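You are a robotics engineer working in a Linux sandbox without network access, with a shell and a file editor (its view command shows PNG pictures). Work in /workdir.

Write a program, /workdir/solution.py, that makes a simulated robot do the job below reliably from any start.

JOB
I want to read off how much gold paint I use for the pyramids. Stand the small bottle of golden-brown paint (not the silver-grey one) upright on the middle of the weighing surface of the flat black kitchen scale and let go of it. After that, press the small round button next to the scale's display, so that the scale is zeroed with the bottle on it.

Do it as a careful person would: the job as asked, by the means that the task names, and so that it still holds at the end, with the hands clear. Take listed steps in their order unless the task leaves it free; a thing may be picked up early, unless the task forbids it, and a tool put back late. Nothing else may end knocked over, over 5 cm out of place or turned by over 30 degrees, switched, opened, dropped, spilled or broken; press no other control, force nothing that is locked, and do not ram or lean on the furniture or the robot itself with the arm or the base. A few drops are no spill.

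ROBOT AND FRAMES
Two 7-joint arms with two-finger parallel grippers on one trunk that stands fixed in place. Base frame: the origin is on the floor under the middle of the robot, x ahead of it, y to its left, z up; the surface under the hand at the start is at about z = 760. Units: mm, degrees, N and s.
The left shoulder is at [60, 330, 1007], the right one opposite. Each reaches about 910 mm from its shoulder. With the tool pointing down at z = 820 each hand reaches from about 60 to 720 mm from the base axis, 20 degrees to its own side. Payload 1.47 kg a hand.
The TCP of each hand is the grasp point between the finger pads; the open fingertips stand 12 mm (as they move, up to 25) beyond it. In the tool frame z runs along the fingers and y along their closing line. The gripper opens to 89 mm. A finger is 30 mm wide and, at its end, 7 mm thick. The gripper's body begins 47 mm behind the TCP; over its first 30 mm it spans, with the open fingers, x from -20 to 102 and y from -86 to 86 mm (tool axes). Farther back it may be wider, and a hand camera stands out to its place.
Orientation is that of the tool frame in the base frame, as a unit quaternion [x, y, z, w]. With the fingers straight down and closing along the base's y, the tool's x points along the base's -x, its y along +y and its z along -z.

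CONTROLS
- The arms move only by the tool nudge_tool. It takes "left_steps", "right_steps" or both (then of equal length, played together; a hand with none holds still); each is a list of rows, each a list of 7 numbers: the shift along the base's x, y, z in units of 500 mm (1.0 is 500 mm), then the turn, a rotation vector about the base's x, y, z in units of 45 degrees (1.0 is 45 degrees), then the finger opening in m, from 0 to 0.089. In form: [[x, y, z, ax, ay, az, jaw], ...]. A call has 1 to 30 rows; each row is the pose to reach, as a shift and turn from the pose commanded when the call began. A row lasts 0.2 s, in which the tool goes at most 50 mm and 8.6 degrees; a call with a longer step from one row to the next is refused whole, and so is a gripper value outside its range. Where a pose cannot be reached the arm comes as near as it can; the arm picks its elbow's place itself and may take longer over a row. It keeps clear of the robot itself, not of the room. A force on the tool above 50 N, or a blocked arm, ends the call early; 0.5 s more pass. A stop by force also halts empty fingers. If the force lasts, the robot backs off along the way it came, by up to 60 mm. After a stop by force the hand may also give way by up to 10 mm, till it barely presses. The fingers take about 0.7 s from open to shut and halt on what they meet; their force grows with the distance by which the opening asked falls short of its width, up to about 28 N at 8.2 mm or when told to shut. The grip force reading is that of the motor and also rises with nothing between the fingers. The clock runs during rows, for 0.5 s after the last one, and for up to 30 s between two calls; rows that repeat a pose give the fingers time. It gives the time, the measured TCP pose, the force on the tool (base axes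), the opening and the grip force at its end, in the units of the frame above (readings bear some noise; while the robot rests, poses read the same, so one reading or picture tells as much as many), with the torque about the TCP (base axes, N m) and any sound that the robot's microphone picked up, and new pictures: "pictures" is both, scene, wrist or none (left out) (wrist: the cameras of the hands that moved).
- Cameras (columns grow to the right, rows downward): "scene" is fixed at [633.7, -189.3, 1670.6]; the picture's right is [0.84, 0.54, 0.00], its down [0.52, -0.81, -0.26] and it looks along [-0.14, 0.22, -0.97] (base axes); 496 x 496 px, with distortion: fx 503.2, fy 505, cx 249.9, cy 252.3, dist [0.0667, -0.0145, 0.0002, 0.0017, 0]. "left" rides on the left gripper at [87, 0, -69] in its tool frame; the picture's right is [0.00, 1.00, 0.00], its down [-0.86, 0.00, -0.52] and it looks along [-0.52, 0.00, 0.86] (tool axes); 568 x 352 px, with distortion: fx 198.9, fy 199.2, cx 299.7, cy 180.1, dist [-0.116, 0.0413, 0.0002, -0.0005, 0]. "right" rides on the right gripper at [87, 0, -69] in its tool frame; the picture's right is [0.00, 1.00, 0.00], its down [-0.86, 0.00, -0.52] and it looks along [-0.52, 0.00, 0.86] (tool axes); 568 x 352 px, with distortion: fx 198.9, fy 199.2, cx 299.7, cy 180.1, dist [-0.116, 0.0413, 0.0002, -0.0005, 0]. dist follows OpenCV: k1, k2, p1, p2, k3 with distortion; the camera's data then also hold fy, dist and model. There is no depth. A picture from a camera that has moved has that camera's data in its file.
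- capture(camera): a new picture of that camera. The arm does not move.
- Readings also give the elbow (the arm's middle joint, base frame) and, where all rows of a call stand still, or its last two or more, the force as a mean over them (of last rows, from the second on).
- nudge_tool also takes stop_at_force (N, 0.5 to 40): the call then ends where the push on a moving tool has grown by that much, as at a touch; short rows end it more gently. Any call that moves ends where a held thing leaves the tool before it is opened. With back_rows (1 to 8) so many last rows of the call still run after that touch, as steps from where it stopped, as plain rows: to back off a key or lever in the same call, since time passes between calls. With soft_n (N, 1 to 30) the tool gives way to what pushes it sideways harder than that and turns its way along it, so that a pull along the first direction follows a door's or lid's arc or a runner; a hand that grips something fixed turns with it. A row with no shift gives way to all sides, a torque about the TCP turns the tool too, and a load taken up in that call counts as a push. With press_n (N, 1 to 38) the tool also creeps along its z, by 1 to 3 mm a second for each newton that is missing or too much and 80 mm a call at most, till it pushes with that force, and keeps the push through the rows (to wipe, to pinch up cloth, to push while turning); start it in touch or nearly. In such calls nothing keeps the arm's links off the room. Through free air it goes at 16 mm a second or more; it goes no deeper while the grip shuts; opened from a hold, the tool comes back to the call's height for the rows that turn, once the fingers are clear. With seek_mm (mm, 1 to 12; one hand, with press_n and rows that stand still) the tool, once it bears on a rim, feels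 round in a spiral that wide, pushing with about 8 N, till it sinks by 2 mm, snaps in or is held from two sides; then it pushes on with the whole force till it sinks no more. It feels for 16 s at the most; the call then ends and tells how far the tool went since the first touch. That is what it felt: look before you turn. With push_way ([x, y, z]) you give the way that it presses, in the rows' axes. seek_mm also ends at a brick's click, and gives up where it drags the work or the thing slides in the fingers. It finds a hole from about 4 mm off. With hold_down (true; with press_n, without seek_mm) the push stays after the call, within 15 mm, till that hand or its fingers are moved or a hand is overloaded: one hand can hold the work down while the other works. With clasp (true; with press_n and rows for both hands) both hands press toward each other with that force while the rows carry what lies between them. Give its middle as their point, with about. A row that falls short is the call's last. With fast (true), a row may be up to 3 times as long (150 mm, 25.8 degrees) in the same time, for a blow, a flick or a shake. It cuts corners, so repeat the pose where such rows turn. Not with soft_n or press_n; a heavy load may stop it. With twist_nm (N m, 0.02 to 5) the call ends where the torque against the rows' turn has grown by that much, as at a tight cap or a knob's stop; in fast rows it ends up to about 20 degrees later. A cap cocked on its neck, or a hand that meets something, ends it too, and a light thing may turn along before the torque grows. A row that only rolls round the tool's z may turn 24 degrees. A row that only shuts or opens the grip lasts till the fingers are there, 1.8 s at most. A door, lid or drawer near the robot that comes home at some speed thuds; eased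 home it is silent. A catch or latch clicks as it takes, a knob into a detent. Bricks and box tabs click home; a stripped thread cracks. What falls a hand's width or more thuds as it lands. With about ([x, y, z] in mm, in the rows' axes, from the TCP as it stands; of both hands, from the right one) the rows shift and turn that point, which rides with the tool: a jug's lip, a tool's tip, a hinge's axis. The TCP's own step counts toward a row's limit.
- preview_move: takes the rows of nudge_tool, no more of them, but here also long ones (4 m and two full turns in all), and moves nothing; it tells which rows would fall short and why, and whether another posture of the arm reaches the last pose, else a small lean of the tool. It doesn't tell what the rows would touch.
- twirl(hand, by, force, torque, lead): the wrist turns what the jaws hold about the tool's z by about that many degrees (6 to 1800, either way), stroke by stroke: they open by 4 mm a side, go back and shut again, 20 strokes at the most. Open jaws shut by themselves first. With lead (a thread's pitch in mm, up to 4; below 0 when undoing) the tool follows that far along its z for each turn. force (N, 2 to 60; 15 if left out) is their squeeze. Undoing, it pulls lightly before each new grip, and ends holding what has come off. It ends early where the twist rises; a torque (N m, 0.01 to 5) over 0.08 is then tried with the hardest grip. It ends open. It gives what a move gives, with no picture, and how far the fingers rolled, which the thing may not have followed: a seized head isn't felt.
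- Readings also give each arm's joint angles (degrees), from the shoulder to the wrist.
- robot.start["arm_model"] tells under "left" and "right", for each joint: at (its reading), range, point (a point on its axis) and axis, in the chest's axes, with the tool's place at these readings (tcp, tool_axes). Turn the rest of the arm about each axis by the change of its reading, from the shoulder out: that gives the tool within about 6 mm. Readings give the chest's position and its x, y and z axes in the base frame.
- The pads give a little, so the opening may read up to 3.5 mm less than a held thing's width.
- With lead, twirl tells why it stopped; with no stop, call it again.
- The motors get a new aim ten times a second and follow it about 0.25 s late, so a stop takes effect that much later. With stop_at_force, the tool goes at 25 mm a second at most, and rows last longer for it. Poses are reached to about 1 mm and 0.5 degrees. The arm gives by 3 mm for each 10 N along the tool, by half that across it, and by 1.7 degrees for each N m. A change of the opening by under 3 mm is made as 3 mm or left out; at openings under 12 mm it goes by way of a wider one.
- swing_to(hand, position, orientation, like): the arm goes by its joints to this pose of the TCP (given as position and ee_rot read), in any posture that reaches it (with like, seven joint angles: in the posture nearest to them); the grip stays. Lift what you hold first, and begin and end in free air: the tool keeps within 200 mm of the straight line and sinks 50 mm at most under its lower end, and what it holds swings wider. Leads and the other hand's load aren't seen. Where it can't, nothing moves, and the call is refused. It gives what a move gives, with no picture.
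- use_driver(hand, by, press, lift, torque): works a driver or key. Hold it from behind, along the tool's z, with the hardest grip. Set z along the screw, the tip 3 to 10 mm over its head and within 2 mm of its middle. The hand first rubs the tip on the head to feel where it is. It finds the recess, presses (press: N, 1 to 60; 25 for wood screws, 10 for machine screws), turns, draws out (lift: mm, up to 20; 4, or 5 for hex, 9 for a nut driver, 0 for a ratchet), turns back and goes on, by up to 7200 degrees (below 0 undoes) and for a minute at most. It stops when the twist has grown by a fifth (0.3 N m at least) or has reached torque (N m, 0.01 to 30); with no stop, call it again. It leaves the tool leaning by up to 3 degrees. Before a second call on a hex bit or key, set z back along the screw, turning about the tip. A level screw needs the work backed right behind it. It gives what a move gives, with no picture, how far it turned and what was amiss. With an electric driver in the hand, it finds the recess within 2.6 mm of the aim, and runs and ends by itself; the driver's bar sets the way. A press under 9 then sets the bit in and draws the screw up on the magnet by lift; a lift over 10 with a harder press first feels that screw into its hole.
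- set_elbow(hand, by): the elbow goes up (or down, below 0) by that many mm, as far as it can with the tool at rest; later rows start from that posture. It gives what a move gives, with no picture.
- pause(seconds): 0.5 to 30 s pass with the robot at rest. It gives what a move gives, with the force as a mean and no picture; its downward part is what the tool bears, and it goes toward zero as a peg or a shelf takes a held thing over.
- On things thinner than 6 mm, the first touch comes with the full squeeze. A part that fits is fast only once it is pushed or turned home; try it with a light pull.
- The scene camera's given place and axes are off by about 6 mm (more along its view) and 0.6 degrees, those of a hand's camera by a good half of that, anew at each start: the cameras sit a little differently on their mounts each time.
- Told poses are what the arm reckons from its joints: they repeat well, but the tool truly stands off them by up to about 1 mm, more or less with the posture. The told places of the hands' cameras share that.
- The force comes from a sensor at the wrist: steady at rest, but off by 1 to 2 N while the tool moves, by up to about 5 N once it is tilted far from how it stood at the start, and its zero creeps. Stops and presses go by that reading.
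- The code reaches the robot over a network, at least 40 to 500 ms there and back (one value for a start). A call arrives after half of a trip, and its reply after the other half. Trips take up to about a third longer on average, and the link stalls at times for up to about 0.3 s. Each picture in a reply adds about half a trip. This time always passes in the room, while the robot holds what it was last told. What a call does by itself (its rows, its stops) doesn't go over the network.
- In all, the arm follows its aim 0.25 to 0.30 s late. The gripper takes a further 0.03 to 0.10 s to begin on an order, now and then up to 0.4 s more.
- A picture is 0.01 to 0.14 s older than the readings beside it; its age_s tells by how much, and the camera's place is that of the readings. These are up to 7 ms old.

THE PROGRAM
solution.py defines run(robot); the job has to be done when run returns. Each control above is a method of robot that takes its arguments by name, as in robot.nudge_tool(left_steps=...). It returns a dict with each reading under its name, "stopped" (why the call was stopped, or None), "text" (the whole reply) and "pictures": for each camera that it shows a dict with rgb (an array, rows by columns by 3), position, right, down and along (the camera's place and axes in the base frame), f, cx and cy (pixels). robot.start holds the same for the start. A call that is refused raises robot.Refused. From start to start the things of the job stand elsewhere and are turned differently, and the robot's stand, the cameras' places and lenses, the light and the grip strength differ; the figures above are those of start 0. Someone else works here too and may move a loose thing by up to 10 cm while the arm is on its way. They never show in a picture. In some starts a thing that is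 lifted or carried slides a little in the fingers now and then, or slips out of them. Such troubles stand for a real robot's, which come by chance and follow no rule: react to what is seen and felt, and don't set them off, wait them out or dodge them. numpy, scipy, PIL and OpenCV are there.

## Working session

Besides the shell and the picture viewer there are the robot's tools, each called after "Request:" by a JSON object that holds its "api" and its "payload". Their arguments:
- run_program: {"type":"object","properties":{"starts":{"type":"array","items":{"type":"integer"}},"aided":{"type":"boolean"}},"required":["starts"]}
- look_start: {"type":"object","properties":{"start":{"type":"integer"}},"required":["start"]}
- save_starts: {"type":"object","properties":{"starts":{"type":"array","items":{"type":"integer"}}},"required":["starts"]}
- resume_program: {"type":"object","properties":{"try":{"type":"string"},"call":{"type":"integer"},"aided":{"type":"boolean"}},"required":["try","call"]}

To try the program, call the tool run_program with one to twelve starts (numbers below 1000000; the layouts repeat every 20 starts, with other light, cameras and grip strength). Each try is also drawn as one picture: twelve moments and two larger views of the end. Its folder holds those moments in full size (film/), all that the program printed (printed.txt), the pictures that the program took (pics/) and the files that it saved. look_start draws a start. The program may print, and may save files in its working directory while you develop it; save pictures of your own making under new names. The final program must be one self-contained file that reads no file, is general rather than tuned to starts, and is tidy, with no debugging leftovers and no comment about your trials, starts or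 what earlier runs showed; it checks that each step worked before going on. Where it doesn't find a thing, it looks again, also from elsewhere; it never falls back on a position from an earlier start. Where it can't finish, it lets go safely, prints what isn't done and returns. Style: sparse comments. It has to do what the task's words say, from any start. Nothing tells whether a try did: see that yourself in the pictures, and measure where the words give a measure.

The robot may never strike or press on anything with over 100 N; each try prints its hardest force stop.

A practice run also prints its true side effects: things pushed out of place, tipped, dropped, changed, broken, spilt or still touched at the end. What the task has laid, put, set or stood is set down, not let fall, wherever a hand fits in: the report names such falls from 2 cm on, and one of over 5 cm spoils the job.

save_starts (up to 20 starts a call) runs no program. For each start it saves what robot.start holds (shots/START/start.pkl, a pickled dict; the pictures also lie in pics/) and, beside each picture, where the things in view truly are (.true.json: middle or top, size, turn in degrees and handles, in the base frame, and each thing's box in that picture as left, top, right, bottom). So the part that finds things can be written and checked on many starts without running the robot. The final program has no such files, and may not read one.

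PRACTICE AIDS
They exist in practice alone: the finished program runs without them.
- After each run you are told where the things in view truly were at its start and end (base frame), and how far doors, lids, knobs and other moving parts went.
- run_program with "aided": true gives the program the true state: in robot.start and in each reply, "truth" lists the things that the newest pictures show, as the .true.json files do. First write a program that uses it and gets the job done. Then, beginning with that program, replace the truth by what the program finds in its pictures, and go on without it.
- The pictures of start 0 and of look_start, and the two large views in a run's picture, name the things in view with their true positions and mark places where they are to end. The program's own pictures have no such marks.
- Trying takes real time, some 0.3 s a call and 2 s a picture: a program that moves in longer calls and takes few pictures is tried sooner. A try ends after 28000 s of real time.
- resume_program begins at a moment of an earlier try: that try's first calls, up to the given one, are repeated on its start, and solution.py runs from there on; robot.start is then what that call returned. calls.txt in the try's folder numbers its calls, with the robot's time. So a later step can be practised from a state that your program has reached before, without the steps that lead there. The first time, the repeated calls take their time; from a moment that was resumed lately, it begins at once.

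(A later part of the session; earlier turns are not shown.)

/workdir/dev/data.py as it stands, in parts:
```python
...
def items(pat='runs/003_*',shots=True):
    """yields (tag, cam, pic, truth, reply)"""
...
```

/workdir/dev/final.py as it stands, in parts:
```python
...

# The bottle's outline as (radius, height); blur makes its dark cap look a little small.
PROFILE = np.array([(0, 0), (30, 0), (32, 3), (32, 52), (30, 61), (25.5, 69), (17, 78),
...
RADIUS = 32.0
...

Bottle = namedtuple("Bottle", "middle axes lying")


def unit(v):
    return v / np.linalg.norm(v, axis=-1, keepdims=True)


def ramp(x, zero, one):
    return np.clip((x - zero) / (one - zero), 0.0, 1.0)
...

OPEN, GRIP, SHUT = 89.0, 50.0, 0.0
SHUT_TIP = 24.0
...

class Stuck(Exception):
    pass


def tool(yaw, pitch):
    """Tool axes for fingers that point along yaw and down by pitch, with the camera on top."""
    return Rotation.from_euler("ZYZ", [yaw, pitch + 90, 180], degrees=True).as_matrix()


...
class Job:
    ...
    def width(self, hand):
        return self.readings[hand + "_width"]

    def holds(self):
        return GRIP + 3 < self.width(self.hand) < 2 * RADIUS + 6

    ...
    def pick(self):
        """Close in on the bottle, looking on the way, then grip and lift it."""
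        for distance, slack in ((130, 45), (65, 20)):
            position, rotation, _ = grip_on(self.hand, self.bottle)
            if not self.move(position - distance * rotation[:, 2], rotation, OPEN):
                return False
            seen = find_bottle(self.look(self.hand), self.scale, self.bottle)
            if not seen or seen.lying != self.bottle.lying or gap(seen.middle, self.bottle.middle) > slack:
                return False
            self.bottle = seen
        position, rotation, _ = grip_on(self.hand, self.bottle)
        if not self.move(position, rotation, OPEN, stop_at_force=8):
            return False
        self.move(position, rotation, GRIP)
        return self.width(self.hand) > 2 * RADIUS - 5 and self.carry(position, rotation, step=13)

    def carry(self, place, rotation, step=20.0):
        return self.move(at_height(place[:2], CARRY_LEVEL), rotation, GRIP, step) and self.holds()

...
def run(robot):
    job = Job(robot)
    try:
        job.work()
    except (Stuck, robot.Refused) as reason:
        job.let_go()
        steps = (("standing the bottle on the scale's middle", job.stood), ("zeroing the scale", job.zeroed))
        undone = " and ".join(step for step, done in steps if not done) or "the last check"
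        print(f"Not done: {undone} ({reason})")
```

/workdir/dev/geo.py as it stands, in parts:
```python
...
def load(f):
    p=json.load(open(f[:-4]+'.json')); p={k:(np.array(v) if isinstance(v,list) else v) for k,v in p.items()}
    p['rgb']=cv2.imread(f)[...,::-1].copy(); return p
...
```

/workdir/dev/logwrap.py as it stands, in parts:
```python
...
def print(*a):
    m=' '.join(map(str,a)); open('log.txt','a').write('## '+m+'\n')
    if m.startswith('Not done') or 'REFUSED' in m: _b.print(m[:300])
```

Request:
{"api": "run_program", "payload": {"starts": [5,8,10,11,13,14,15,40], "aided": true}}

```text
start 5: the program ran to its end; ended at 85 s after 49 calls; force stops 0; side effects: none; picture: runs/009_start5/film.png
truly, at the start (base frame, mm): gold paint bottle middle [899.0, 81.0, 807.0], turned -50.0 degrees; kitchen scale pan top [578.0, 0.0, 778.0], turned -90.0 degrees; kitchen scale tare button middle [474.0, -55.0, 779.0], slid to -0.0 (shut 0.0, open 2.0); kitchen scale middle [560.0, 0.0, 769.0], turned -90.0 degrees; wide flat brush middle [701.0, 330.0, 767.0], turned 2.0 degrees; dish of silver paint middle [760.0, 230.0, 774.0], turned -90.0 degrees; medium flat brush middle [706.0, 389.0, 766.0], turned -2.0 degrees
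truly, at the end (base frame, mm): gold paint bottle middle [581.0, -2.0, 825.0], turned -67.0 degrees; kitchen scale tare button middle [474.0, -55.0, 779.0], slid to -0.0 (shut 0.0, open 2.0); gold paint cap middle [581.0, -2.0, 867.0], turned -67.0 degrees; kitchen scale middle [560.0, 0.0, 769.0], turned -90.0 degrees; wide flat brush middle [701.0, 330.0, 767.0], turned 2.0 degrees; medium flat brush middle [706.0, 389.0, 766.0], turned -2.0 degrees; dish of silver paint middle [760.0, 230.0, 774.0], turned -90.0 degrees; narrow flat brush middle [696.0, 443.0, 766.0], turned 4.0 degrees; folded gold pyramid middle [724.0, -292.0, 792.0], its own corners [[847.0, -300.0, 767.0], [847.0, -291.0, 767.0], [661.0, -182.0, 762.0], [655.0, -398.0, 762.0]], 73% lying open; top silver blank middle [777.0, -289.0, 764.0], its own corners [[676.0, -151.0, 764.0], [622.0, -360.0, 761.0], [834.0, -414.0, 767.0], [892.0, -209.0, 766.0]], 100% lying open; dish of gold paint middle [860.0, 230.0, 774.0], turned -90.0 degrees; gold pyramid blank middle [785.0, -299.0, 763.0], its own corners [[650.0, -179.0, 762.0], [652.0, -392.0, 762.0], [863.0, -415.0, 764.0], [884.0, -201.0, 765.0]], 100% lying open; gold pyramid blank middle [784.0, -303.0, 761.0], its own corners [[654.0, -182.0, 761.0], [646.0, -402.0, 761.0], [865.0, -420.0, 762.0], [884.0, -199.0, 762.0]], 100% lying open; silver pyramid blank middle [785.0, -306.0, 761.0], its own corners [[653.0, -184.0, 760.0], [649.0, -406.0, 760.0], [862.0, -422.0, 762.0], [889.0, -204.0, 761.0]], 100% lying open; silver pyramid blank middle [787.0, -303.0, 762.0], its own corners [[658.0, -182.0, 761.0], [642.0, -395.0, 762.0], [869.0, -418.0, 764.0], [891.0, -207.0, 764.0]], 100% lying open
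truly, parts that move: kitchen scale tare button slides from 0 (shut) to 2 (open) mm: -0 at the start, -0 to 1.5 on the way, -0 at the end

start 8: the program ran to its end; ended at 100 s after 70 calls; force stops 0; side effects: none; picture: runs/009_start8/film.png
truly, at the start (base frame, mm): gold paint bottle middle [862.0, 40.0, 807.0], turned -4.0 degrees; kitchen scale pan top [578.0, 0.0, 778.0], turned -90.0 degrees; kitchen scale tare button middle [474.0, -55.0, 779.0], slid to -0.0 (shut 0.0, open 2.0); kitchen scale middle [560.0, 0.0, 769.0], turned -90.0 degrees; folded gold pyramid middle [724.0, -292.0, 792.0], its own corners [[847.0, -300.0, 767.0], [847.0, -291.0, 767.0], [661.0, -182.0, 762.0], [655.0, -398.0, 762.0]], 73% lying open; dish of silver paint middle [760.0, 230.0, 774.0], turned -90.0 degrees; wide flat brush middle [701.0, 330.0, 767.0], turned 2.0 degrees
truly, at the end (base frame, mm): gold paint bottle middle [580.0, 2.0, 825.0], turned -14.0 degrees; kitchen scale tare button middle [474.0, -55.0, 779.0], slid to -0.0 (shut 0.0, open 2.0); gold paint cap middle [580.0, 2.0, 867.0], turned -14.0 degrees; kitchen scale middle [560.0, 0.0, 769.0], turned -90.0 degrees; wide flat brush middle [701.0, 330.0, 767.0], turned 2.0 degrees; medium flat brush middle [706.0, 389.0, 766.0], turned -2.0 degrees; dish of silver paint middle [760.0, 230.0, 774.0], turned -90.0 degrees; narrow flat brush middle [696.0, 443.0, 766.0], turned 4.0 degrees; folded gold pyramid middle [724.0, -292.0, 792.0], its own corners [[847.0, -300.0, 767.0], [847.0, -291.0, 767.0], [661.0, -182.0, 762.0], [655.0, -398.0, 762.0]], 73% lying open; dish of gold paint middle [860.0, 230.0, 774.0], turned -90.0 degrees; top silver blank middle [777.0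, -289.0, 764.0], its own corners [[676.0, -151.0, 764.0], [622.0, -360.0, 761.0], [834.0, -414.0, 767.0], [892.0, -209.0, 766.0]], 100% lying open; gold pyramid blank middle [785.0, -299.0, 763.0], its own corners [[650.0, -179.0, 762.0], [652.0, -392.0, 762.0], [863.0, -415.0, 764.0], [884.0, -201.0, 765.0]], 100% lying open
truly, parts that move: kitchen scale tare button slides from 0 (shut) to 2 (open) mm: -0 at the start, -0 to 1.5 on the way, -0 at the end

start 10: the program ran to its end; ended at 63 s after 36 calls; force stops 0; side effects: none; picture: runs/009_start10/film.png
truly, at the start (base frame, mm): gold paint bottle middle [740.0, 129.0, 807.0], turned 146.0 degrees; kitchen scale pan top [578.0, 50.0, 778.0], turned -90.0 degrees; kitchen scale tare button middle [474.0, -5.0, 779.0], slid to -0.0 (shut 0.0, open 2.0); gold paint cap middle [740.0, 129.0, 849.0], turned 146.0 degrees; wide flat brush middle [701.0, 380.0, 767.0], turned 2.0 degrees; dish of silver paint middle [760.0, 280.0, 774.0], turned -90.0 degrees; medium flat brush middle [706.0, 439.0, 766.0], turned -2.0 degrees; narrow flat brush middle [696.0, 493.0, 766.0], turned 4.0 degrees; kitchen scale middle [560.0, 50.0, 769.0], turned -90.0 degrees; folded gold pyramid middle [724.0, -242.0, 792.0], its own corners [[847.0, -250.0, 767.0], [847.0, -241.0, 767.0], [661.0, -132.0, 762.0], [655.0, -348.0, 762.0]], 73% lying open; dish of gold paint middle [860.0, 280.0, 774.0], turned -90.0 degrees; top silver blank middle [777.0, -239.0, 764.0], its own corners [[676.0, -101.0, 764.0], [622.0, -310.0, 761.0], [834.0, -364.0, 767.0], [892.0, -159.0, 766.0]], 100% lying open; gold pyramid blank middle [785.0, -249.0, 763.0], its own corners [[650.0, -129.0, 762.0],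 [652.0, -342.0, 762.0], [863.0, -365.0, 764.0], [884.0, -151.0, 765.0]], 100% lying open; gold pyramid blank middle [784.0, -253.0, 761.0], its own corners [[654.0, -132.0, 761.0], [646.0, -352.0, 761.0], [865.0, -370.0, 762.0], [884.0, -149.0, 762.0]], 100% lying open; silver pyramid blank middle [785.0, -256.0, 761.0], its own corners [[653.0, -134.0, 760.0], [649.0, -356.0, 760.0], [862.0, -372.0, 762.0], [889.0, -154.0, 761.0]], 100% lying open
truly, at the end (base frame, mm): gold paint bottle middle [579.0, 49.0, 825.0], turned 134.0 degrees; kitchen scale pan top [578.0, 50.0, 778.0], turned -90.0 degrees; kitchen scale tare button middle [474.0, -5.0, 779.0], slid to -0.0 (shut 0.0, open 2.0); gold paint cap middle [579.0, 49.0, 867.0], turned 134.0 degrees; kitchen scale middle [560.0, 50.0, 769.0], turned -90.0 degrees; folded gold pyramid middle [724.0, -242.0, 792.0], its own corners [[847.0, -250.0, 767.0], [847.0, -241.0, 767.0], [661.0, -132.0, 762.0], [655.0, -348.0, 762.0]], 73% lying open; top silver blank middle [777.0, -239.0, 764.0], its own corners [[676.0, -101.0, 764.0], [622.0, -310.0, 761.0], [834.0, -364.0, 767.0], [892.0, -159.0, 766.0]], 100% lying open; gold pyramid blank middle [785.0, -249.0, 763.0], its own corners [[650.0, -129.0, 762.0], [652.0, -342.0, 762.0], [863.0, -365.0, 764.0], [884.0, -151.0, 765.0]], 100% lying open; gold pyramid blank middle [784.0, -253.0, 761.0], its own corners [[654.0, -132.0, 761.0], [646.0, -352.0, 761.0], [865.0, -370.0, 762.0], [884.0, -149.0, 762.0]], 100% lying open; silver pyramid blank middle [785.0, -256.0, 761.0], its own corners [[653.0, -134.0, 760.0], [649.0, -356.0, 760.0], [862.0, -372.0, 762.0], [889.0, -154.0, 761.0]], 100% lying open; silver pyramid blank middle [787.0, -253.0, 762.0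], its own corners [[658.0, -132.0, 761.0], [642.0, -345.0, 762.0], [869.0, -368.0, 764.0], [891.0, -157.0, 764.0]], 100% lying open; silver pyramid blank middle [788.0, -255.0, 762.0], its own corners [[656.0, -134.0, 761.0], [648.0, -349.0, 761.0], [868.0, -370.0, 763.0], [892.0, -157.0, 763.0]], 100% lying open; dish of silver paint middle [760.0, 280.0, 774.0], turned -90.0 degrees; wide flat brush middle [701.0, 380.0, 767.0], turned 2.0 degrees
truly, parts that move: kitchen scale tare button slides from 0 (shut) to 2 (open) mm: -0 at the start, -0 to 1.5 on the way, -0 at the end

start 11: the program ran to its end; ended at 76 s after 40 calls; force stops 0; side effects: none; picture: runs/009_start11/film.png
truly, at the start (base frame, mm): gold paint bottle middle [802.0, 123.0, 807.0], turned 103.0 degrees; kitchen scale pan top [578.0, 0.0, 778.0], turned -90.0 degrees; kitchen scale tare button middle [474.0, -55.0, 779.0], slid to -0.0 (shut 0.0, open 2.0); kitchen scale middle [560.0, 0.0, 769.0], turned -90.0 degrees; folded gold pyramid middle [724.0, -292.0, 792.0], its own corners [[847.0, -300.0, 767.0], [847.0, -291.0, 767.0], [661.0, -182.0, 762.0], [655.0, -398.0, 762.0]], 73% lying open; top silver blank middle [778.0, -289.0, 764.0], its own corners [[676.0, -151.0, 764.0], [622.0, -360.0, 761.0], [835.0, -413.0, 767.0], [892.0, -209.0, 766.0]], 100% lying open; gold pyramid blank middle [785.0, -299.0, 763.0], its own corners [[650.0, -179.0, 762.0], [652.0, -392.0, 762.0], [863.0, -415.0, 764.0], [884.0, -201.0, 765.0]], 100% lying open; gold pyramid blank middle [784.0, -303.0, 761.0], its own corners [[654.0, -182.0, 761.0], [646.0, -402.0, 761.0], [865.0, -419.0, 762.0], [884.0, -199.0, 762.0]], 100% lying open; silver pyramid blank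 middle [785.0, -306.0, 761.0], its own corners [[653.0, -184.0, 760.0], [649.0, -405.0, 760.0], [862.0, -422.0, 762.0], [889.0, -204.0, 761.0]], 100% lying open; silver pyramid blank middle [787.0, -303.0, 762.0], its own corners [[658.0, -182.0, 761.0], [642.0, -395.0, 762.0], [869.0, -418.0, 764.0], [891.0, -207.0, 764.0]], 100% lying open; silver pyramid blank middle [788.0, -305.0, 762.0], its own corners [[656.0, -184.0, 761.0], [648.0, -399.0, 761.0], [868.0, -420.0, 763.0], [892.0, -207.0, 763.0]], 100% lying open
truly, at the end (base frame, mm): gold paint bottle middle [580.0, 0.0, 825.0], turned 86.0 degrees; kitchen scale tare button middle [474.0, -55.0, 779.0], slid to -0.0 (shut 0.0, open 2.0); gold paint cap middle [580.0, 0.0, 867.0], turned 86.0 degrees; kitchen scale middle [560.0, 0.0, 769.0], turned -90.0 degrees; wide flat brush middle [701.0, 330.0, 767.0], turned 2.0 degrees; medium flat brush middle [706.0, 389.0, 766.0], turned -2.0 degrees; dish of silver paint middle [760.0, 230.0, 774.0], turned -90.0 degrees; narrow flat brush middle [696.0, 443.0, 766.0], turned 4.0 degrees; folded gold pyramid middle [724.0, -292.0, 792.0], its own corners [[847.0, -300.0, 767.0], [847.0, -291.0, 767.0], [661.0, -182.0, 762.0], [655.0, -398.0, 762.0]], 73% lying open; top silver blank middle [778.0, -289.0, 764.0], its own corners [[676.0, -151.0, 764.0], [622.0, -360.0, 761.0], [835.0, -413.0, 767.0], [892.0, -209.0, 766.0]], 100% lying open; dish of gold paint middle [860.0, 230.0, 774.0], turned -90.0 degrees; gold pyramid blank middle [785.0, -299.0, 763.0], its own corners [[650.0, -179.0, 762.0], [652.0, -392.0, 762.0], [863.0, -415.0, 764.0], [884.0, -201.0, 765.0]], 100% lying open; gold pyramid blank middle [784.0, -303.0, 761.0], its own corners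 [[654.0, -182.0, 761.0], [646.0, -402.0, 761.0], [865.0, -419.0, 762.0], [884.0, -199.0, 762.0]], 100% lying open
truly, parts that move: kitchen scale tare button slides from 0 (shut) to 2 (open) mm: -0 at the start, -0 to 1.5 on the way, -0 at the end

start 13: the program ran to its end; ended at 48 s after 36 calls; force stops 0; side effects: none; picture: runs/009_start13/film.png
truly, at the start (base frame, mm): gold paint bottle middle [912.0, 142.0, 807.0], turned -50.0 degrees; kitchen scale pan top [578.0, 100.0, 778.0], turned -90.0 degrees; kitchen scale tare button middle [474.0, 45.0, 779.0], slid to -0.0 (shut 0.0, open 2.0); kitchen scale middle [560.0, 100.0, 769.0], turned -90.0 degrees; folded gold pyramid middle [724.0, -192.0, 792.0], its own corners [[847.0, -200.0, 767.0], [847.0, -191.0, 767.0], [661.0, -82.0, 762.0], [655.0, -298.0, 762.0]], 73% lying open; wide flat brush middle [701.0, 430.0, 767.0], turned 2.0 degrees; dish of silver paint middle [760.0, 330.0, 774.0], turned -90.0 degrees; top silver blank middle [778.0, -189.0, 764.0], its own corners [[676.0, -51.0, 764.0], [622.0, -260.0, 761.0], [834.0, -314.0, 767.0], [892.0, -109.0, 766.0]], 100% lying open; gold pyramid blank middle [785.0, -199.0, 763.0], its own corners [[650.0, -79.0, 762.0], [652.0, -292.0, 762.0], [863.0, -315.0, 764.0], [884.0, -101.0, 765.0]], 100% lying open; gold pyramid blank middle [784.0, -203.0, 761.0], its own corners [[654.0, -82.0, 761.0], [646.0, -302.0, 761.0], [865.0, -320.0, 762.0], [884.0, -99.0, 762.0]], 100% lying open; silver pyramid blank middle [785.0, -206.0, 761.0], its own corners [[653.0, -84.0, 760.0], [649.0, -306.0, 760.0], [862.0, -322.0, 762.0], [889.0, -104.0, 761.0]], 100% lying open; silver pyramid blank middle [787.0, -203.0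, 762.0], its own corners [[658.0, -82.0, 761.0], [642.0, -295.0, 762.0], [869.0, -318.0, 764.0], [891.0, -107.0, 764.0]], 100% lying open; silver pyramid blank middle [788.0, -205.0, 762.0], its own corners [[656.0, -84.0, 761.0], [648.0, -299.0, 761.0], [868.0, -320.0, 763.0], [892.0, -107.0, 763.0]], 100% lying open; medium flat brush middle [706.0, 489.0, 766.0], turned -2.0 degrees
truly, at the end (base frame, mm): gold paint bottle middle [582.0, 99.0, 825.0], turned -62.0 degrees; kitchen scale pan top [578.0, 100.0, 778.0], turned -90.0 degrees; kitchen scale tare button middle [474.0, 45.0, 779.0], slid to -0.0 (shut 0.0, open 2.0); gold paint cap middle [582.0, 99.0, 867.0], turned -62.0 degrees; kitchen scale middle [560.0, 100.0, 769.0], turned -90.0 degrees; dish of silver paint middle [760.0, 330.0, 774.0], turned -90.0 degrees; folded gold pyramid middle [724.0, -192.0, 792.0], its own corners [[847.0, -200.0, 767.0], [847.0, -191.0, 767.0], [661.0, -82.0, 762.0], [655.0, -298.0, 762.0]], 73% lying open; wide flat brush middle [701.0, 430.0, 767.0], turned 2.0 degrees
truly, parts that move: kitchen scale tare button slides from 0 (shut) to 2 (open) mm: -0 at the start, -0 to -0 on the way, -0 at the end
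Not done: standing the bottle on the scale's middle and zeroing the scale (I can't find the scale)

start 14: the program ran to its end; ended at 74 s after 42 calls; force stops 0; side effects: none; picture: runs/009_start14/film.png
truly, at the start (base frame, mm): gold paint bottle middle [944.0, 320.0, 807.0], turned -1.0 degrees; kitchen scale pan top [578.0, 300.0, 778.0], turned -90.0 degrees; kitchen scale tare button middle [474.0, 245.0, 779.0], slid to -0.0 (shut 0.0, open 2.0); kitchen scale middle [560.0, 300.0, 769.0], turned -90.0 degrees; folded gold pyramid middle [724.0, 8.0, 792.0], its own corners [[847.0, 0.0, 767.0], [847.0, 9.0, 767.0], [661.0, 118.0, 762.0], [655.0, -98.0, 762.0]], 73% lying open; dish of silver paint middle [760.0, 530.0, 774.0], turned -90.0 degrees; wide flat brush middle [701.0, 630.0, 767.0], turned 2.0 degrees; top silver blank middle [778.0, 11.0, 764.0], its own corners [[676.0, 149.0, 764.0], [622.0, -60.0, 761.0], [835.0, -114.0, 767.0], [892.0, 91.0, 766.0]], 100% lying open; gold pyramid blank middle [785.0, 1.0, 763.0], its own corners [[650.0, 121.0, 762.0], [652.0, -92.0, 762.0], [863.0, -115.0, 764.0], [884.0, 99.0, 765.0]], 100% lying open; gold pyramid blank middle [784.0, -3.0, 761.0], its own corners [[654.0, 118.0, 761.0], [646.0, -102.0, 761.0], [865.0, -120.0, 762.0], [884.0, 101.0, 762.0]], 100% lying open; silver pyramid blank middle [785.0, -6.0, 761.0], its own corners [[653.0, 116.0, 760.0], [649.0, -106.0, 760.0], [862.0, -122.0, 762.0], [889.0, 96.0, 761.0]], 100% lying open; silver pyramid blank middle [787.0, -3.0, 762.0], its own corners [[658.0, 118.0, 761.0], [642.0, -95.0, 762.0], [869.0, -118.0, 764.0], [891.0, 93.0, 764.0]], 100% lying open; silver pyramid blank middle [788.0, -5.0, 762.0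], its own corners [[656.0, 116.0, 761.0], [648.0, -99.0, 761.0], [868.0, -120.0, 763.0], [892.0, 93.0, 763.0]], 100% lying open; medium flat brush middle [706.0, 689.0, 766.0], turned -2.0 degrees
truly, at the end (base frame, mm): gold paint bottle middle [581.0, 301.0, 825.0], turned -3.0 degrees; kitchen scale pan top [578.0, 300.0, 778.0], turned -90.0 degrees; kitchen scale tare button middle [474.0, 245.0, 779.0], slid to -0.0 (shut 0.0, open 2.0); gold paint cap middle [581.0, 301.0, 867.0], turned -3.0 degrees; kitchen scale middle [560.0, 300.0, 769.0], turned -90.0 degrees; folded gold pyramid middle [724.0, 8.0, 792.0], its own corners [[847.0, 0.0, 767.0], [847.0, 9.0, 767.0], [661.0, 118.0, 762.0], [655.0, -98.0, 762.0]], 73% lying open; top silver blank middle [778.0, 11.0, 764.0], its own corners [[676.0, 149.0, 764.0], [622.0, -60.0, 761.0], [835.0, -114.0, 767.0], [892.0, 91.0, 766.0]], 100% lying open; gold pyramid blank middle [785.0, 1.0, 763.0], its own corners [[650.0, 121.0, 762.0], [652.0, -92.0, 762.0], [863.0, -115.0, 764.0], [884.0, 99.0, 765.0]], 100% lying open; gold pyramid blank middle [784.0, -3.0, 761.0], its own corners [[654.0, 118.0, 761.0], [646.0, -102.0, 761.0], [865.0, -120.0, 762.0], [884.0, 101.0, 762.0]], 100% lying open; silver pyramid blank middle [785.0, -6.0, 761.0], its own corners [[653.0, 116.0, 760.0], [649.0, -106.0, 760.0], [862.0, -122.0, 762.0], [889.0, 96.0, 761.0]], 100% lying open; silver pyramid blank middle [787.0, -3.0, 762.0], its own corners [[658.0, 118.0, 761.0], [642.0, -95.0, 762.0], [869.0, -118.0, 764.0], [891.0, 93.0, 764.0]], 100% lying open; silver pyramid blank middle [788.0, -5.0, 762.0], its own corners [[656.0, 116.0, 761.0], [648.0, -99.0, 761.0], [868.0, -120.0, 763.0], [892.0, 93.0, 763.0]],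 100% lying open; dish of silver paint middle [760.0, 530.0, 774.0], turned -90.0 degrees
truly, parts that move: kitchen scale tare button slides from 0 (shut) to 2 (open) mm: -0 at the start, -0 to 1.5 on the way, -0 at the end

start 15: the program ran to its end; ended at 79 s after 43 calls; force stops 0; side effects: none; picture: runs/009_start15/film.png
truly, at the start (base frame, mm): gold paint bottle middle [809.0, 54.0, 807.0], turned 101.0 degrees; kitchen scale pan top [578.0, 0.0, 778.0], turned -90.0 degrees; kitchen scale tare button middle [474.0, -55.0, 779.0], slid to -0.0 (shut 0.0, open 2.0); kitchen scale middle [560.0, 0.0, 769.0], turned -90.0 degrees; wide flat brush middle [701.0, 330.0, 767.0], turned 2.0 degrees; dish of silver paint middle [760.0, 230.0, 774.0], turned -90.0 degrees; medium flat brush middle [706.0, 389.0, 766.0], turned -2.0 degrees; narrow flat brush middle [696.0, 443.0, 766.0], turned 4.0 degrees; gold paint cap middle [809.0, 54.0, 849.0], turned 101.0 degrees; folded gold pyramid middle [724.0, -292.0, 792.0], its own corners [[847.0, -300.0, 767.0], [847.0, -291.0, 767.0], [661.0, -182.0, 762.0], [655.0, -398.0, 762.0]], 73% lying open; dish of gold paint middle [860.0, 230.0, 774.0], turned -90.0 degrees
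truly, at the end (base frame, mm): gold paint bottle middle [576.0, 2.0, 825.0], turned 95.0 degrees; kitchen scale tare button middle [474.0, -55.0, 779.0], slid to -0.0 (shut 0.0, open 2.0); gold paint cap middle [576.0, 2.0, 867.0], turned 95.0 degrees; kitchen scale middle [560.0, 0.0, 769.0], turned -90.0 degrees; wide flat brush middle [701.0, 330.0, 767.0], turned 2.0 degrees; medium flat brush middle [706.0, 389.0, 766.0], turned -2.0 degrees; dish of silver paint middle [760.0, 230.0, 774.0], turned -90.0 degrees; narrow flat brush middle [696.0, 443.0, 766.0], turned 4.0 degrees; folded gold pyramid middle [724.0, -292.0, 792.0], its own corners [[847.0, -300.0, 767.0], [847.0, -291.0, 767.0], [661.0, -182.0, 762.0], [655.0, -398.0, 762.0]], 73% lying open; dish of gold paint middle [860.0, 230.0, 774.0], turned -90.0 degrees; top silver blank middle [777.0, -289.0, 764.0], its own corners [[676.0, -151.0, 764.0], [622.0, -360.0, 761.0], [834.0, -414.0, 767.0], [892.0, -209.0, 766.0]], 100% lying open; gold pyramid blank middle [785.0, -299.0, 763.0], its own corners [[650.0, -179.0, 762.0], [652.0, -392.0, 762.0], [863.0, -415.0, 764.0], [884.0, -201.0, 765.0]], 100% lying open
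truly, parts that move: kitchen scale tare button slides from 0 (shut) to 2 (open) mm: -0 at the start, -0 to 1.6 on the way, -0 at the end

start 40: the program ran to its end; ended at 74 s after 36 calls; force stops 0; side effects: none; picture: runs/009_start40/film.png
truly, at the start (base frame, mm): gold paint bottle middle [777.0, 8.0, 807.0], turned -121.0 degrees; kitchen scale pan top [578.0, 0.0, 778.0], turned -90.0 degrees; kitchen scale tare button middle [474.0, -55.0, 779.0], slid to -0.0 (shut 0.0, open 2.0); kitchen scale middle [560.0, 0.0, 769.0], turned -90.0 degrees; dish of silver paint middle [760.0, 230.0, 774.0], turned -90.0 degrees; wide flat brush middle [701.0, 330.0, 767.0], turned 2.0 degrees; gold paint cap middle [777.0, 8.0, 849.0], turned -121.0 degrees; medium flat brush middle [706.0, 389.0, 766.0], turned -2.0 degrees; narrow flat brush middle [696.0, 443.0, 766.0], turned 4.0 degrees; folded gold pyramid middle [724.0, -292.0, 792.0], its own corners [[847.0, -300.0, 767.0], [847.0, -291.0, 767.0], [661.0, -182.0, 762.0], [655.0, -398.0, 762.0]], 73% lying open; dish of gold paint middle [860.0, 230.0, 774.0], turned -90.0 degrees
truly, at the end (base frame, mm): gold paint bottle middle [581.0, -1.0, 825.0], turned -130.0 degrees; kitchen scale tare button middle [474.0, -55.0, 779.0], slid to -0.0 (shut 0.0, open 2.0); gold paint cap middle [581.0, -1.0, 867.0], turned -130.0 degrees; kitchen scale middle [560.0, 0.0, 769.0], turned -90.0 degrees; wide flat brush middle [701.0, 330.0, 767.0], turned 2.0 degrees; medium flat brush middle [706.0, 389.0, 766.0], turned -2.0 degrees; dish of silver paint middle [760.0, 230.0, 774.0], turned -90.0 degrees; narrow flat brush middle [696.0, 443.0, 766.0], turned 4.0 degrees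; folded gold pyramid middle [724.0, -292.0, 792.0], its own corners [[847.0, -300.0, 767.0], [847.0, -291.0, 767.0], [661.0, -182.0, 762.0], [655.0, -398.0, 762.0]], 73% lying open; top silver blank middle [777.0, -289.0, 764.0], its own corners [[676.0, -151.0, 764.0], [622.0, -360.0, 761.0], [834.0, -414.0, 767.0], [892.0, -209.0, 766.0]], 100% lying open; dish of gold paint middle [860.0, 230.0, 774.0], turned -90.0 degrees; gold pyramid blank middle [785.0, -299.0, 763.0], its own corners [[650.0, -179.0, 762.0], [652.0, -392.0, 762.0], [863.0, -415.0, 764.0], [884.0, -201.0, 765.0]], 100% lying open; gold pyramid blank middle [784.0, -303.0, 761.0], its own corners [[654.0, -182.0, 761.0], [646.0, -402.0, 761.0], [865.0, -420.0, 762.0], [884.0, -199.0, 762.0]], 100% lying open
truly, parts that move: kitchen scale tare button slides from 0 (shut) to 2 (open) mm: -0 at the start, -0 to 1.5 on the way, -0 at the end
```

```bash
cd /workdir && python3 dev/sumr.py 'runs/009_*' | cut -c1-500; echo; cut -c1-170 runs/009_start8/log.txt | head -80
```

```text
009_start5 n=50 rounds=1 off=4 clicks=1 zero=1/1 
009_start8 n=71 rounds=2 off=3 clicks=1 zero=1/1  [36]STOP stopped in row 3 (left hand): the held thing left the tool; the commanded p
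009_start10 n=37 rounds=1 off=1 clicks=1 zero=1/1 
009_start11 n=41 rounds=1 off=2 clicks=1 zero=1/5 
009_start13 n=37 rounds=1 off=4 clicks=0 zero=0/0 FAIL
009_start14 n=43 rounds=2 off=3 clicks=1 zero=1/1 
009_start15 n=44 rounds=1 off=3 clicks=1 zero=1/1 
009_start40 n=37 rounds=1 off=3 clicks=1 zero=1/1 

[0] start right t=0.0 p=[408.8, -216.7, 1044.9] F=[0.0, 0.0, 0.0] w=88.8 g=0.1 | B [862.0, 40.0, 807.0] tilt 0 | S [560.0, 0.0] -90.0
## MODE noscale
[1] capture scene | B [862.0, 40.0, 807.0] tilt 0 | S [560.0, 0.0] -90.0
## scale None
[2] capture left | B [862.0, 40.0, 807.0] tilt 0 | S [560.0, 0.0] -90.0
## scale None
[3] capture right | B [862.0, 40.0, 807.0] tilt 0 | S [560.0, 0.0] -90.0
## scale None
[4] swing_to left t=4.3 p=[468.5, 138.1, 999.8] F=[0.2, -0.1, -0.2] w=88.8 g=0.0 | B [862.0, 40.0, 807.0] tilt 0 | S [560.0, 0.0] -90.0
[5] capture left | B [862.0, 40.0, 807.0] tilt 0 | S [560.0, 0.0] -90.0
## scale None
[6] capture scene | B [862.0, 40.0, 807.0] tilt 0 | S [560.0, 0.0] -90.0
## scale None
[7] swing_to left t=6.2 p=[665.1, 128.9, 999.9] F=[0.0, -0.2, 0.0] w=88.8 g=0.0 | B [862.0, 40.0, 807.0] tilt 0 | S [560.0, 0.0] -90.0
[8] capture left | B [862.0, 40.0, 807.0] tilt 0 | S [560.0, 0.0] -90.0
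## scale None
[9] capture scene | B [862.0, 40.0, 807.0] tilt 0 | S [560.0, 0.0] -90.0
## scale None
[10] swing_to left t=8.4 p=[660.5, 303.4, 999.9] F=[0.1, -0.1, 0.0] w=88.8 g=0.0 | B [862.0, 40.0, 807.0] tilt 0 | S [560.0, 0.0] -90.0
[11] capture left | B [862.0, 40.0, 807.0] tilt 0 | S [560.0, 0.0] -90.0
## scale None
[12] capture scene | B [862.0, 40.0, 807.0] tilt 0 | S [560.0, 0.0] -90.0
## scale None
[13] swing_to left t=10.4 p=[461.2, 386.3, 999.3] F=[0.1, 0.0, -0.1] w=88.8 g=0.0 | B [862.0, 40.0, 807.0] tilt 0 | S [560.0, 0.0] -90.0
[14] capture left | B [862.0, 40.0, 807.0] tilt 0 | S [560.0, 0.0] -90.0
## scale None
[15] capture scene | B [862.0, 40.0, 807.0] tilt 0 | S [560.0, 0.0] -90.0
## scale None
[16] swing_to left t=13.0 p=[365.4, 227.7, 999.5] F=[0.3, 0.0, -0.1] w=88.8 g=0.1 | B [862.0, 40.0, 807.0] tilt 0 | S [560.0, 0.0] -90.0
[17] capture left | B [862.0, 40.0, 807.0] tilt 0 | S [560.0, 0.0] -90.0
## scale None
[18] capture scene | B [862.0, 40.0, 807.0] tilt 0 | S [560.0, 0.0] -90.0
## scale None
[19] swing_to right t=16.8 p=[468.6, -138.4, 999.9] F=[-0.3, 0.6, 0.0] w=88.8 g=0.1 | B [862.0, 40.0, 807.0] tilt 0 | S [560.0, 0.0] -90.0
[20] capture right | B [862.0, 40.0, 807.0] tilt 0 | S [560.0, 0.0] -90.0
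## scale None
[21] capture scene | B [862.0, 40.0, 807.0] tilt 0 | S [560.0, 0.0] -90.0
## scale None
[22] swing_to right t=18.8 p=[664.6, -128.5, 999.7] F=[-0.7, 0.3, 0.1] w=88.8 g=0.0 | B [862.0, 40.0, 807.0] tilt 0 | S [560.0, 0.0] -90.0
[23] capture right | B [862.0, 40.0, 807.0] tilt 0 | S [560.0, 0.0] -90.0
## scale None
[24] capture scene | B [862.0, 40.0, 807.0] tilt 0 | S [560.0, 0.0] -90.0
## scale (array([564.,  -4.]), np.float64(0.3))
## bottle (array([867.,  37., 805.]), False)
[25] swing_to right t=23.4 p=[492.0, -263.3, 1000.4] F=[0.1, -0.2, 0.0] w=88.8 g=0.1 | B [862.0, 40.0, 807.0] tilt 0 | S [560.0, 0.0] -90.0
[26] swing_to left t=26.2 p=[506.1, 45.6, 1000.0] F=[0.2, 0.3, 0.0] w=88.8 g=0.0 | B [862.0, 40.0, 807.0] tilt 0 | S [560.0, 0.0] -90.0
[27] capture left | B [862.0, 40.0, 807.0] tilt 0 | S [560.0, 0.0] -90.0
## scale (array([561.,   2.]), np.float64(0.1))
## bottle (array([860.,  42., 805.]), False)
[28] swing_to right t=28.0 p=[489.5, -257.8, 999.7] F=[0.0, 0.0, 0.0] w=88.8 g=0.0 | B [862.0, 40.0, 807.0] tilt 0 | S [560.0, 0.0] -90.0
[29] swing_to left t=29.6 p=[503.4, 50.1, 999.9] F=[0.3, 0.3, 0.0] w=88.8 g=0.0 | B [862.0, 40.0, 807.0] tilt 0 | S [560.0, 0.0] -90.0
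## round
[30] nudge_tool left t=32.6 p=[753.0, 79.9, 877.0] F=[0.6, 0.5, 0.0] w=88.8 g=0.0 | B [862.0, 40.0, 807.0] tilt 0 | S [560.0, 0.0] -90.0
[31] capture left | B [862.0, 40.0, 807.0] tilt 0 | S [560.0, 0.0] -90.0
## bottle (array([861.,  41., 805.]), False)
[32] nudge_tool left t=34.2 p=[808.6, 60.2, 844.9] F=[0.5, -0.1, 0.4] w=88.8 g=0.1 | B [862.0, 40.0, 807.0] tilt 0 | S [560.0, 0.0] -90.0
[33] capture left | B [862.0, 40.0, 807.0] tilt 0 | S [560.0, 0.0] -90.0
## bottle (array([860.,  42., 805.]), False)
[34] nudge_tool left t=37.8 p=[859.7, 40.8, 811.5] F=[0.3, 0.0, 0.2] w=88.8 g=0.0 | B [862.0, 40.0, 807.0] tilt 0 | S [560.0, 0.0] -90.0
[35] nudge_tool left t=39.2 p=[859.8, 41.8, 812.3] F=[0.3, 0.1, 0.0] w=64.0 g=27.9 | B [862.0, 42.0, 807.0] tilt 0 | S [560.0, 0.0] -90.0
[36] nudge_tool left t=40.5 p=[859.9, 41.8, 849.5] F=[0.3, -0.1, 0.0] w=50.0 g=0.0 STOP stopped in row 3 (left hand): the held thing left the tool; the commanded pose is 
[37] nudge_tool left t=41.9 p=[786.0, 68.4, 894.5] F=[0.2, 0.1, -0.2] w=50.0 g=0.1 | B [865.0, 40.0, 807.0] tilt 0 | S [560.0, 0.0] -90.0
[38] nudge_tool left t=43.5 p=[787.3, 68.3, 1000.5] F=[0.3, 0.0, 0.0] w=88.8 g=0.1 | B [865.0, 40.0, 807.0] tilt 0 | S [560.0, 0.0] -90.0
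[39] swing_to left t=45.3 p=[502.9, 50.1, 1000.7] F=[0.3, 0.1, 0.2] w=88.8 g=0.0 | B [865.0, 40.0, 807.0] tilt 0 | S [560.0, 0.0] -90.0
[40] capture left | B [865.0, 40.0, 807.0] tilt 0 | S [560.0, 0.0] -90.0
## scale (array([561.,   2.]), np.float64(0.1))
## bottle (array([860.,  42., 805.]), False)
## round
[41] nudge_tool left t=49.6 p=[755.4, 79.6, 876.6] F=[0.3, 0.3, -0.1] w=88.8 g=0.1 | B [865.0, 40.0, 807.0] tilt 0 | S [560.0, 0.0] -90.0
[42] capture left | B [865.0, 40.0, 807.0] tilt 0 | S [560.0, 0.0] -90.0
## bottle (array([864.,  44., 805.]), False)
[43] nudge_tool left t=51.4 p=[809.9, 62.9, 843.8] F=[0.3, 0.4, 0.2] w=88.8 g=0.0 | B [865.0, 40.0, 807.0] tilt 0 | S [560.0, 0.0] -90.0
[44] capture left | B [865.0, 40.0, 807.0] tilt 0 | S [560.0, 0.0] -90.0
## bottle (array([865.,  42., 805.]), False)
[45] nudge_tool left t=55.3 p=[865.3, 43.0, 812.6] F=[0.4, 0.3, -0.2] w=88.8 g=0.0 | B [865.0, 40.0, 807.0] tilt 0 | S [560.0, 0.0] -90.0
[46] nudge_tool left t=56.3 p=[864.8, 42.5, 813.0] F=[0.0, 0.7, 1.7] w=63.7 g=27.2 | B [866.0, 42.0, 807.0] tilt 0 | S [560.0, 0.0] -90.0
[47] nudge_tool left t=57.7 p=[865.0, 41.9, 848.7] F=[0.5, 0.1, -1.4] w=63.7 g=28.2 | B [866.0, 42.0, 843.0] tilt 0 | S [560.0, 0.0] -90.0
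[48] nudge_tool left t=61.3 p=[578.9, 2.6, 850.2] F=[0.3, 0.1, -1.7] w=63.7 g=27.7 | B [580.0, 3.0, 843.0] tilt 0 | S [560.0, 0.0] -90.0
[49] capture right | B [580.0, 3.0, 843.0] tilt 0 | S [560.0, 0.0] -90.0
## scale (array([561.,  -2.]), np.float64(-0.1))
```

```bash
cd /workdir && python3 - <<'E'
import json,glob,numpy as np,collections
P=collections.defaultdict(list)
for s in range(20):
    T={}
    for k in (s,s+20):
        for f in glob.glob(f'/workdir/shots/{k}/pics/*.true.json'):
            d=json.load(open(f)); d=d if isinstance(d,list) else d.get('things',d)
            for t in d: T[t['name']]=t
    sc=np.array(T['kitchen scale']['centre'])
    for n,t in T.items():
        if 'centre' in t: P[n].append(np.r_[np.array(t['centre'])-[sc[0],sc[1],0]])
    print(s,sc[:2],T['kitchen scale']['yaw'],'gold',np.array(T['gold paint bottle']['centre'][:2])-sc[:2],'silver',np.array(T['silver paint bottle']['centre'][:2])-sc[:2] if 'silver paint bottle' in T else None)
for n,v in P.items():
    v=np.array(v); print(n,len(v),v.min(0),v.max(0))
E
head -20 runs/009_start8/calls.txt; sed -n 36,40p runs/009_start8/calls.txt | cut -c1-300; ls runs/009_start8/pics | head
```

```text
0 [560.   0.] -90.0 gold [217.   8.] silver None
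1 [560. 100.] -90.0 gold [332. -14.] silver None
2 [560. 300.] -90.0 gold [383.  -7.] silver None
3 [560.   0.] -90.0 gold [313.  49.] silver None
4 [560.  50.] -90.0 gold [200.  43.] silver None
5 [560.   0.] -90.0 gold [339.  81.] silver None
6 [560.   0.] -90.0 gold [314. 109.] silver None
7 [560.   0.] -90.0 gold [302. 133.] silver None
8 [560.   0.] -90.0 gold [302.  40.] silver None
9 [610.   0.] -90.0 gold [208.  21.] silver None
10 [560.  50.] -90.0 gold [180.  79.] silver None
11 [560.   0.] -90.0 gold [242. 123.] silver None
12 [560.   0.] -90.0 gold [197.  58.] silver None
13 [560. 100.] -90.0 gold [352.  42.] silver None
14 [560. 300.] -90.0 gold [384.  20.] silver None
15 [560.   0.] -90.0 gold [249.  54.] silver None
16 [560.   0.] -90.0 gold [177. 103.] silver None
17 [560.   0.] -90.0 gold [316.  -5.] silver None
18 [560. -50.] -90.0 gold [234. -33.] silver None
19 [ 560. -100.] -90.0 gold [346. -12.] silver None
gold paint bottle 20 [177. -33. 807.] [384. 133. 807.]
kitchen scale tare button 20 [-86. -55. 779.] [-86. -55. 779.]
kitchen scale 20 [  0.   0. 769.] [  0.   0. 769.]
gold paint cap 11 [177. -33. 849.] [313. 133. 849.]
dish of silver paint 20 [200. 230. 774.] [200. 230. 774.]
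wide flat brush 19 [141. 330. 767.] [141. 330. 767.]
folded gold pyramid 20 [ 164. -292.  792.] [ 164. -292.  792.]
medium flat brush 18 [146. 389. 766.] [146. 389. 766.]
top silver blank 14 [ 217. -289.  764.] [ 218. -289.  764.]
gold pyramid blank 14 [ 224. -303.  761.] [ 225. -299.  763.]
silver pyramid blank 13 [ 225. -306.  761.] [ 228. -305.  762.]
narrow flat brush 11 [136. 443. 766.] [136. 443. 766.]
dish of gold paint 3 [300. 230. 774.] [300. 230. 774.]
sponge 1 [340. 460. 775.] [340. 460. 775.]
silver paint cap 1 [440. 220. 849.] [440. 220. 849.]
1 0.1 s capture
2 0.2 s capture
3 0.4 s capture
4 4.3 s swing_to
5 4.3 s capture
6 4.5 s capture
7 6.2 s swing_to
8 6.3 s capture
9 6.5 s capture
10 8.4 s swing_to
11 8.5 s capture
12 8.7 s capture
13 10.4 s swing_to
14 10.4 s capture
15 10.6 s capture
16 13.0 s swing_to
17 13.1 s capture
18 13.2 s capture
19 16.8 s swing_to
20 16.9 s capture
36 40.5 s nudge_tool
37 41.9 s nudge_tool
38 43.5 s nudge_tool
39 45.3 s swing_to
40 45.4 s capture
000_left.json
000_left.png
000_right.json
000_right.png
000_scene.json
000_scene.png
001_scene.json
001_scene.png
002_left.json
002_left.png
```

View /workdir/runs/009_start14/film.png

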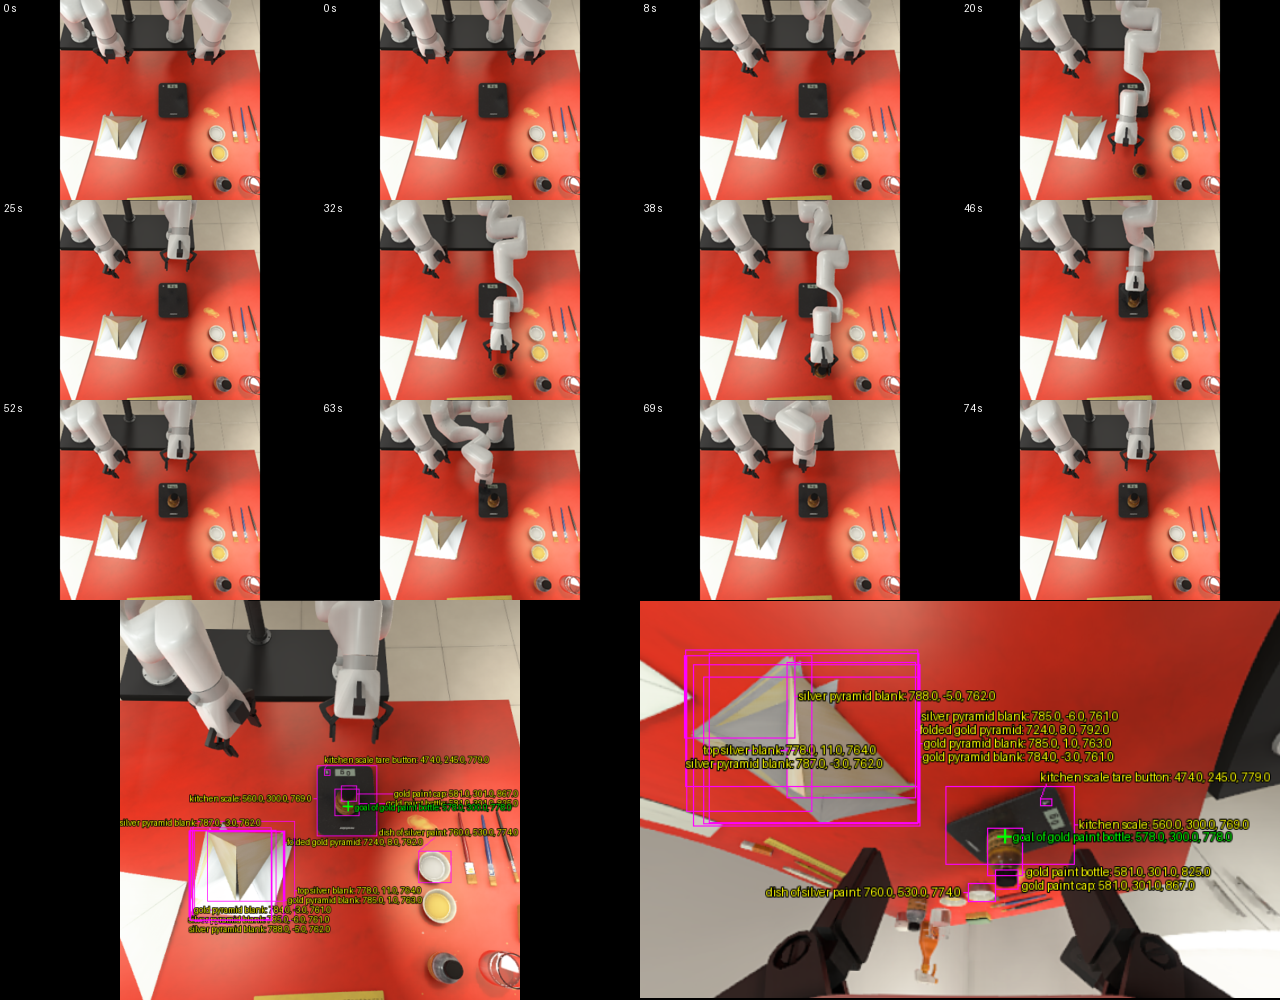

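```bash
cd /workdir && python3 - <<'E'
s=open('dev/final.py').read()
def rep(a,b):
    global s
    assert s.count(a)==1,a
    s=s.replace(a,b)
rep("return GRIP + 3 < self.width(self.hand) < 2 * RADIUS + 6","return GRIP + 3 < self.width(self.hand) < OPEN - 5")
rep("return self.width(self.hand) > 2 * RADIUS - 5 and self.carry(position, rotation, step=13)",
    "return abs(self.width(self.hand) - 2 * RADIUS) < 5 and self.carry(position, rotation, step=13)")
rep("# The bottle's outline as (radius, height); blur makes its dark cap look a little small.",
    "# The bottle's outline as (radius, height).")
# gather all constants and the exception at the top
i=s.index("OPEN, GRIP, SHUT ="); j=s.index("class Stuck(Exception):"); k=s.index("def tool(yaw, pitch):")
consts=s[i:j].strip(); s=s[:i]+s[k:]
rep('Bottle = namedtuple("Bottle", "middle axes lying")\n',
    consts+'\n\nBottle = namedtuple("Bottle", "middle axes lying")\n\n\nclass Stuck(Exception):\n    pass\n')
rep('''        steps = (("standing the bottle on the scale's middle", job.stood), ("zeroing the scale", job.zeroed))
        undone = " and ".join(step for step, done in steps if not done) or "the last check"
''','''        steps = {"standing the bottle on the scale's middle": job.stood, "zeroing the scale": job.zeroed}
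        undone = " and ".join(step for step, done in steps.items() if not done) or "the last check"
''')
open('dev/final.py','w').write(s)
E
cp dev/final.py solution.py && python3 -c "import solution" && sed -n 1,75p solution.py && grep -n '#' solution.py && grep -nE 'dbg|truth|open\(|print' solution.py; grep -n -B4 -A3 'def tool' solution.py; rm -rf __pycache__
```

```text
"""Stand the gold paint bottle on the middle of the kitchen scale, then zero the scale."""
from collections import namedtuple
from contextlib import suppress
from itertools import product

import cv2
import numpy as np
from scipy.ndimage import map_coordinates
from scipy.spatial.transform import Rotation

UP = np.array([0.0, 0.0, 1.0])
TABLE = 760.0
SHOULDERS = {"left": np.array([60.0, 330.0]), "right": np.array([60.0, -330.0])}

# The scale in its own frame: x from the display toward the far end, y to the left.
SCALE_HALF = np.array([110.0, 85.0])
SCALE_CORNER = 20.0
SCALE_TOP = TABLE + 18.0
PAN = (18.0, 0.0)
BUTTON = (-86.0, -55.0)
BUTTON_TOP = SCALE_TOP + 3.0
DISPLAY = (-86.0, 0.0)
DISPLAY_HALF = np.array([13.0, 31.0])

# The bottle's outline as (radius, height).
PROFILE = np.array([(0, 0), (30, 0), (32, 3), (32, 52), (30, 61), (25.5, 69), (17, 78),
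                    (17, 84), (17, 98), (0, 98)], float)
RADIUS = 32.0
LABEL_TOP = 42.0
CAP_BOTTOM = 84.0
MIDDLE = 45.0

# The corners of an open finger that its hand's camera sees, in tool axes from the pad's middle.
FINGER_OUTLINE = np.array([(15, 8, -20), (15, 7.5, 12), (15, 0.5, 12), (-15, 0.5, 12), (-15, 0.5, -20)])

OPEN, GRIP, SHUT = 89.0, 50.0, 0.0
SHUT_TIP = 24.0
GRIP_HEIGHT = 52.0
PITCH = 30.0
WRIST_LENGTH = 247.0
CARRY_LEVEL = TABLE + GRIP_HEIGHT + 38.0
SAFE_LEVEL = TABLE + 240.0
CENTRED = 8.0
ROUNDS = 14
LOOKOUTS = ((550, 100), (750, 100), (750, 300), (550, 400), (450, 200))
SIDE = {"left": 1, "right": -1}
OTHER = {"left": "right", "right": "left"}
CAMERA_INWARD = np.diag([-1.0, -1.0, 1.0])

Bottle = namedtuple("Bottle", "middle axes lying")


class Stuck(Exception):
    pass


def unit(v):
    return v / np.linalg.norm(v, axis=-1, keepdims=True)


def ramp(x, zero, one):
    return np.clip((x - zero) / (one - zero), 0.0, 1.0)


def grid(*axes):
    return np.array(list(product(*axes)), float)


def at_height(xy, z):
    xy = np.asarray(xy, float)
    return np.concatenate([xy, np.broadcast_to(z, xy.shape[:-1])[..., None]], axis=-1)


def gap(a, b):
    return np.linalg.norm(a[..., :2] - b[..., :2], axis=-1)
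15:# The scale in its own frame: x from the display toward the far end, y to the left.
25:# The bottle's outline as (radius, height).
33:# The corners of an open finger that its hand's camera sees, in tool axes from the pad's middle.
282:        # With its foot partly on the scale, it leans away from the edge.
299:    # The cap hides part of the shoulder; from below, the body hides the cap.
342:        # From afar, only a steep view tells a lying bottle from a standing one.
466:                # A later camera is off by as much for the bottle as for the scale.
504:            # A fallen bottle that is too far off to be righted is first laid nearer.
554:        # The display takes a moment to follow the button.
599:        print(f"Not done: {undone} ({reason})")
347-            found.append((shares[2], bottle))
348-    return max(found, key=lambda fit: fit[0])[1] if found else None
349-
350-
351:def tool(yaw, pitch):
352-    """Tool axes for fingers that point along yaw and down by pitch, with the camera on top."""
353-    return Rotation.from_euler("ZYZ", [yaw, pitch + 90, 180], degrees=True).as_matrix()
354-
```

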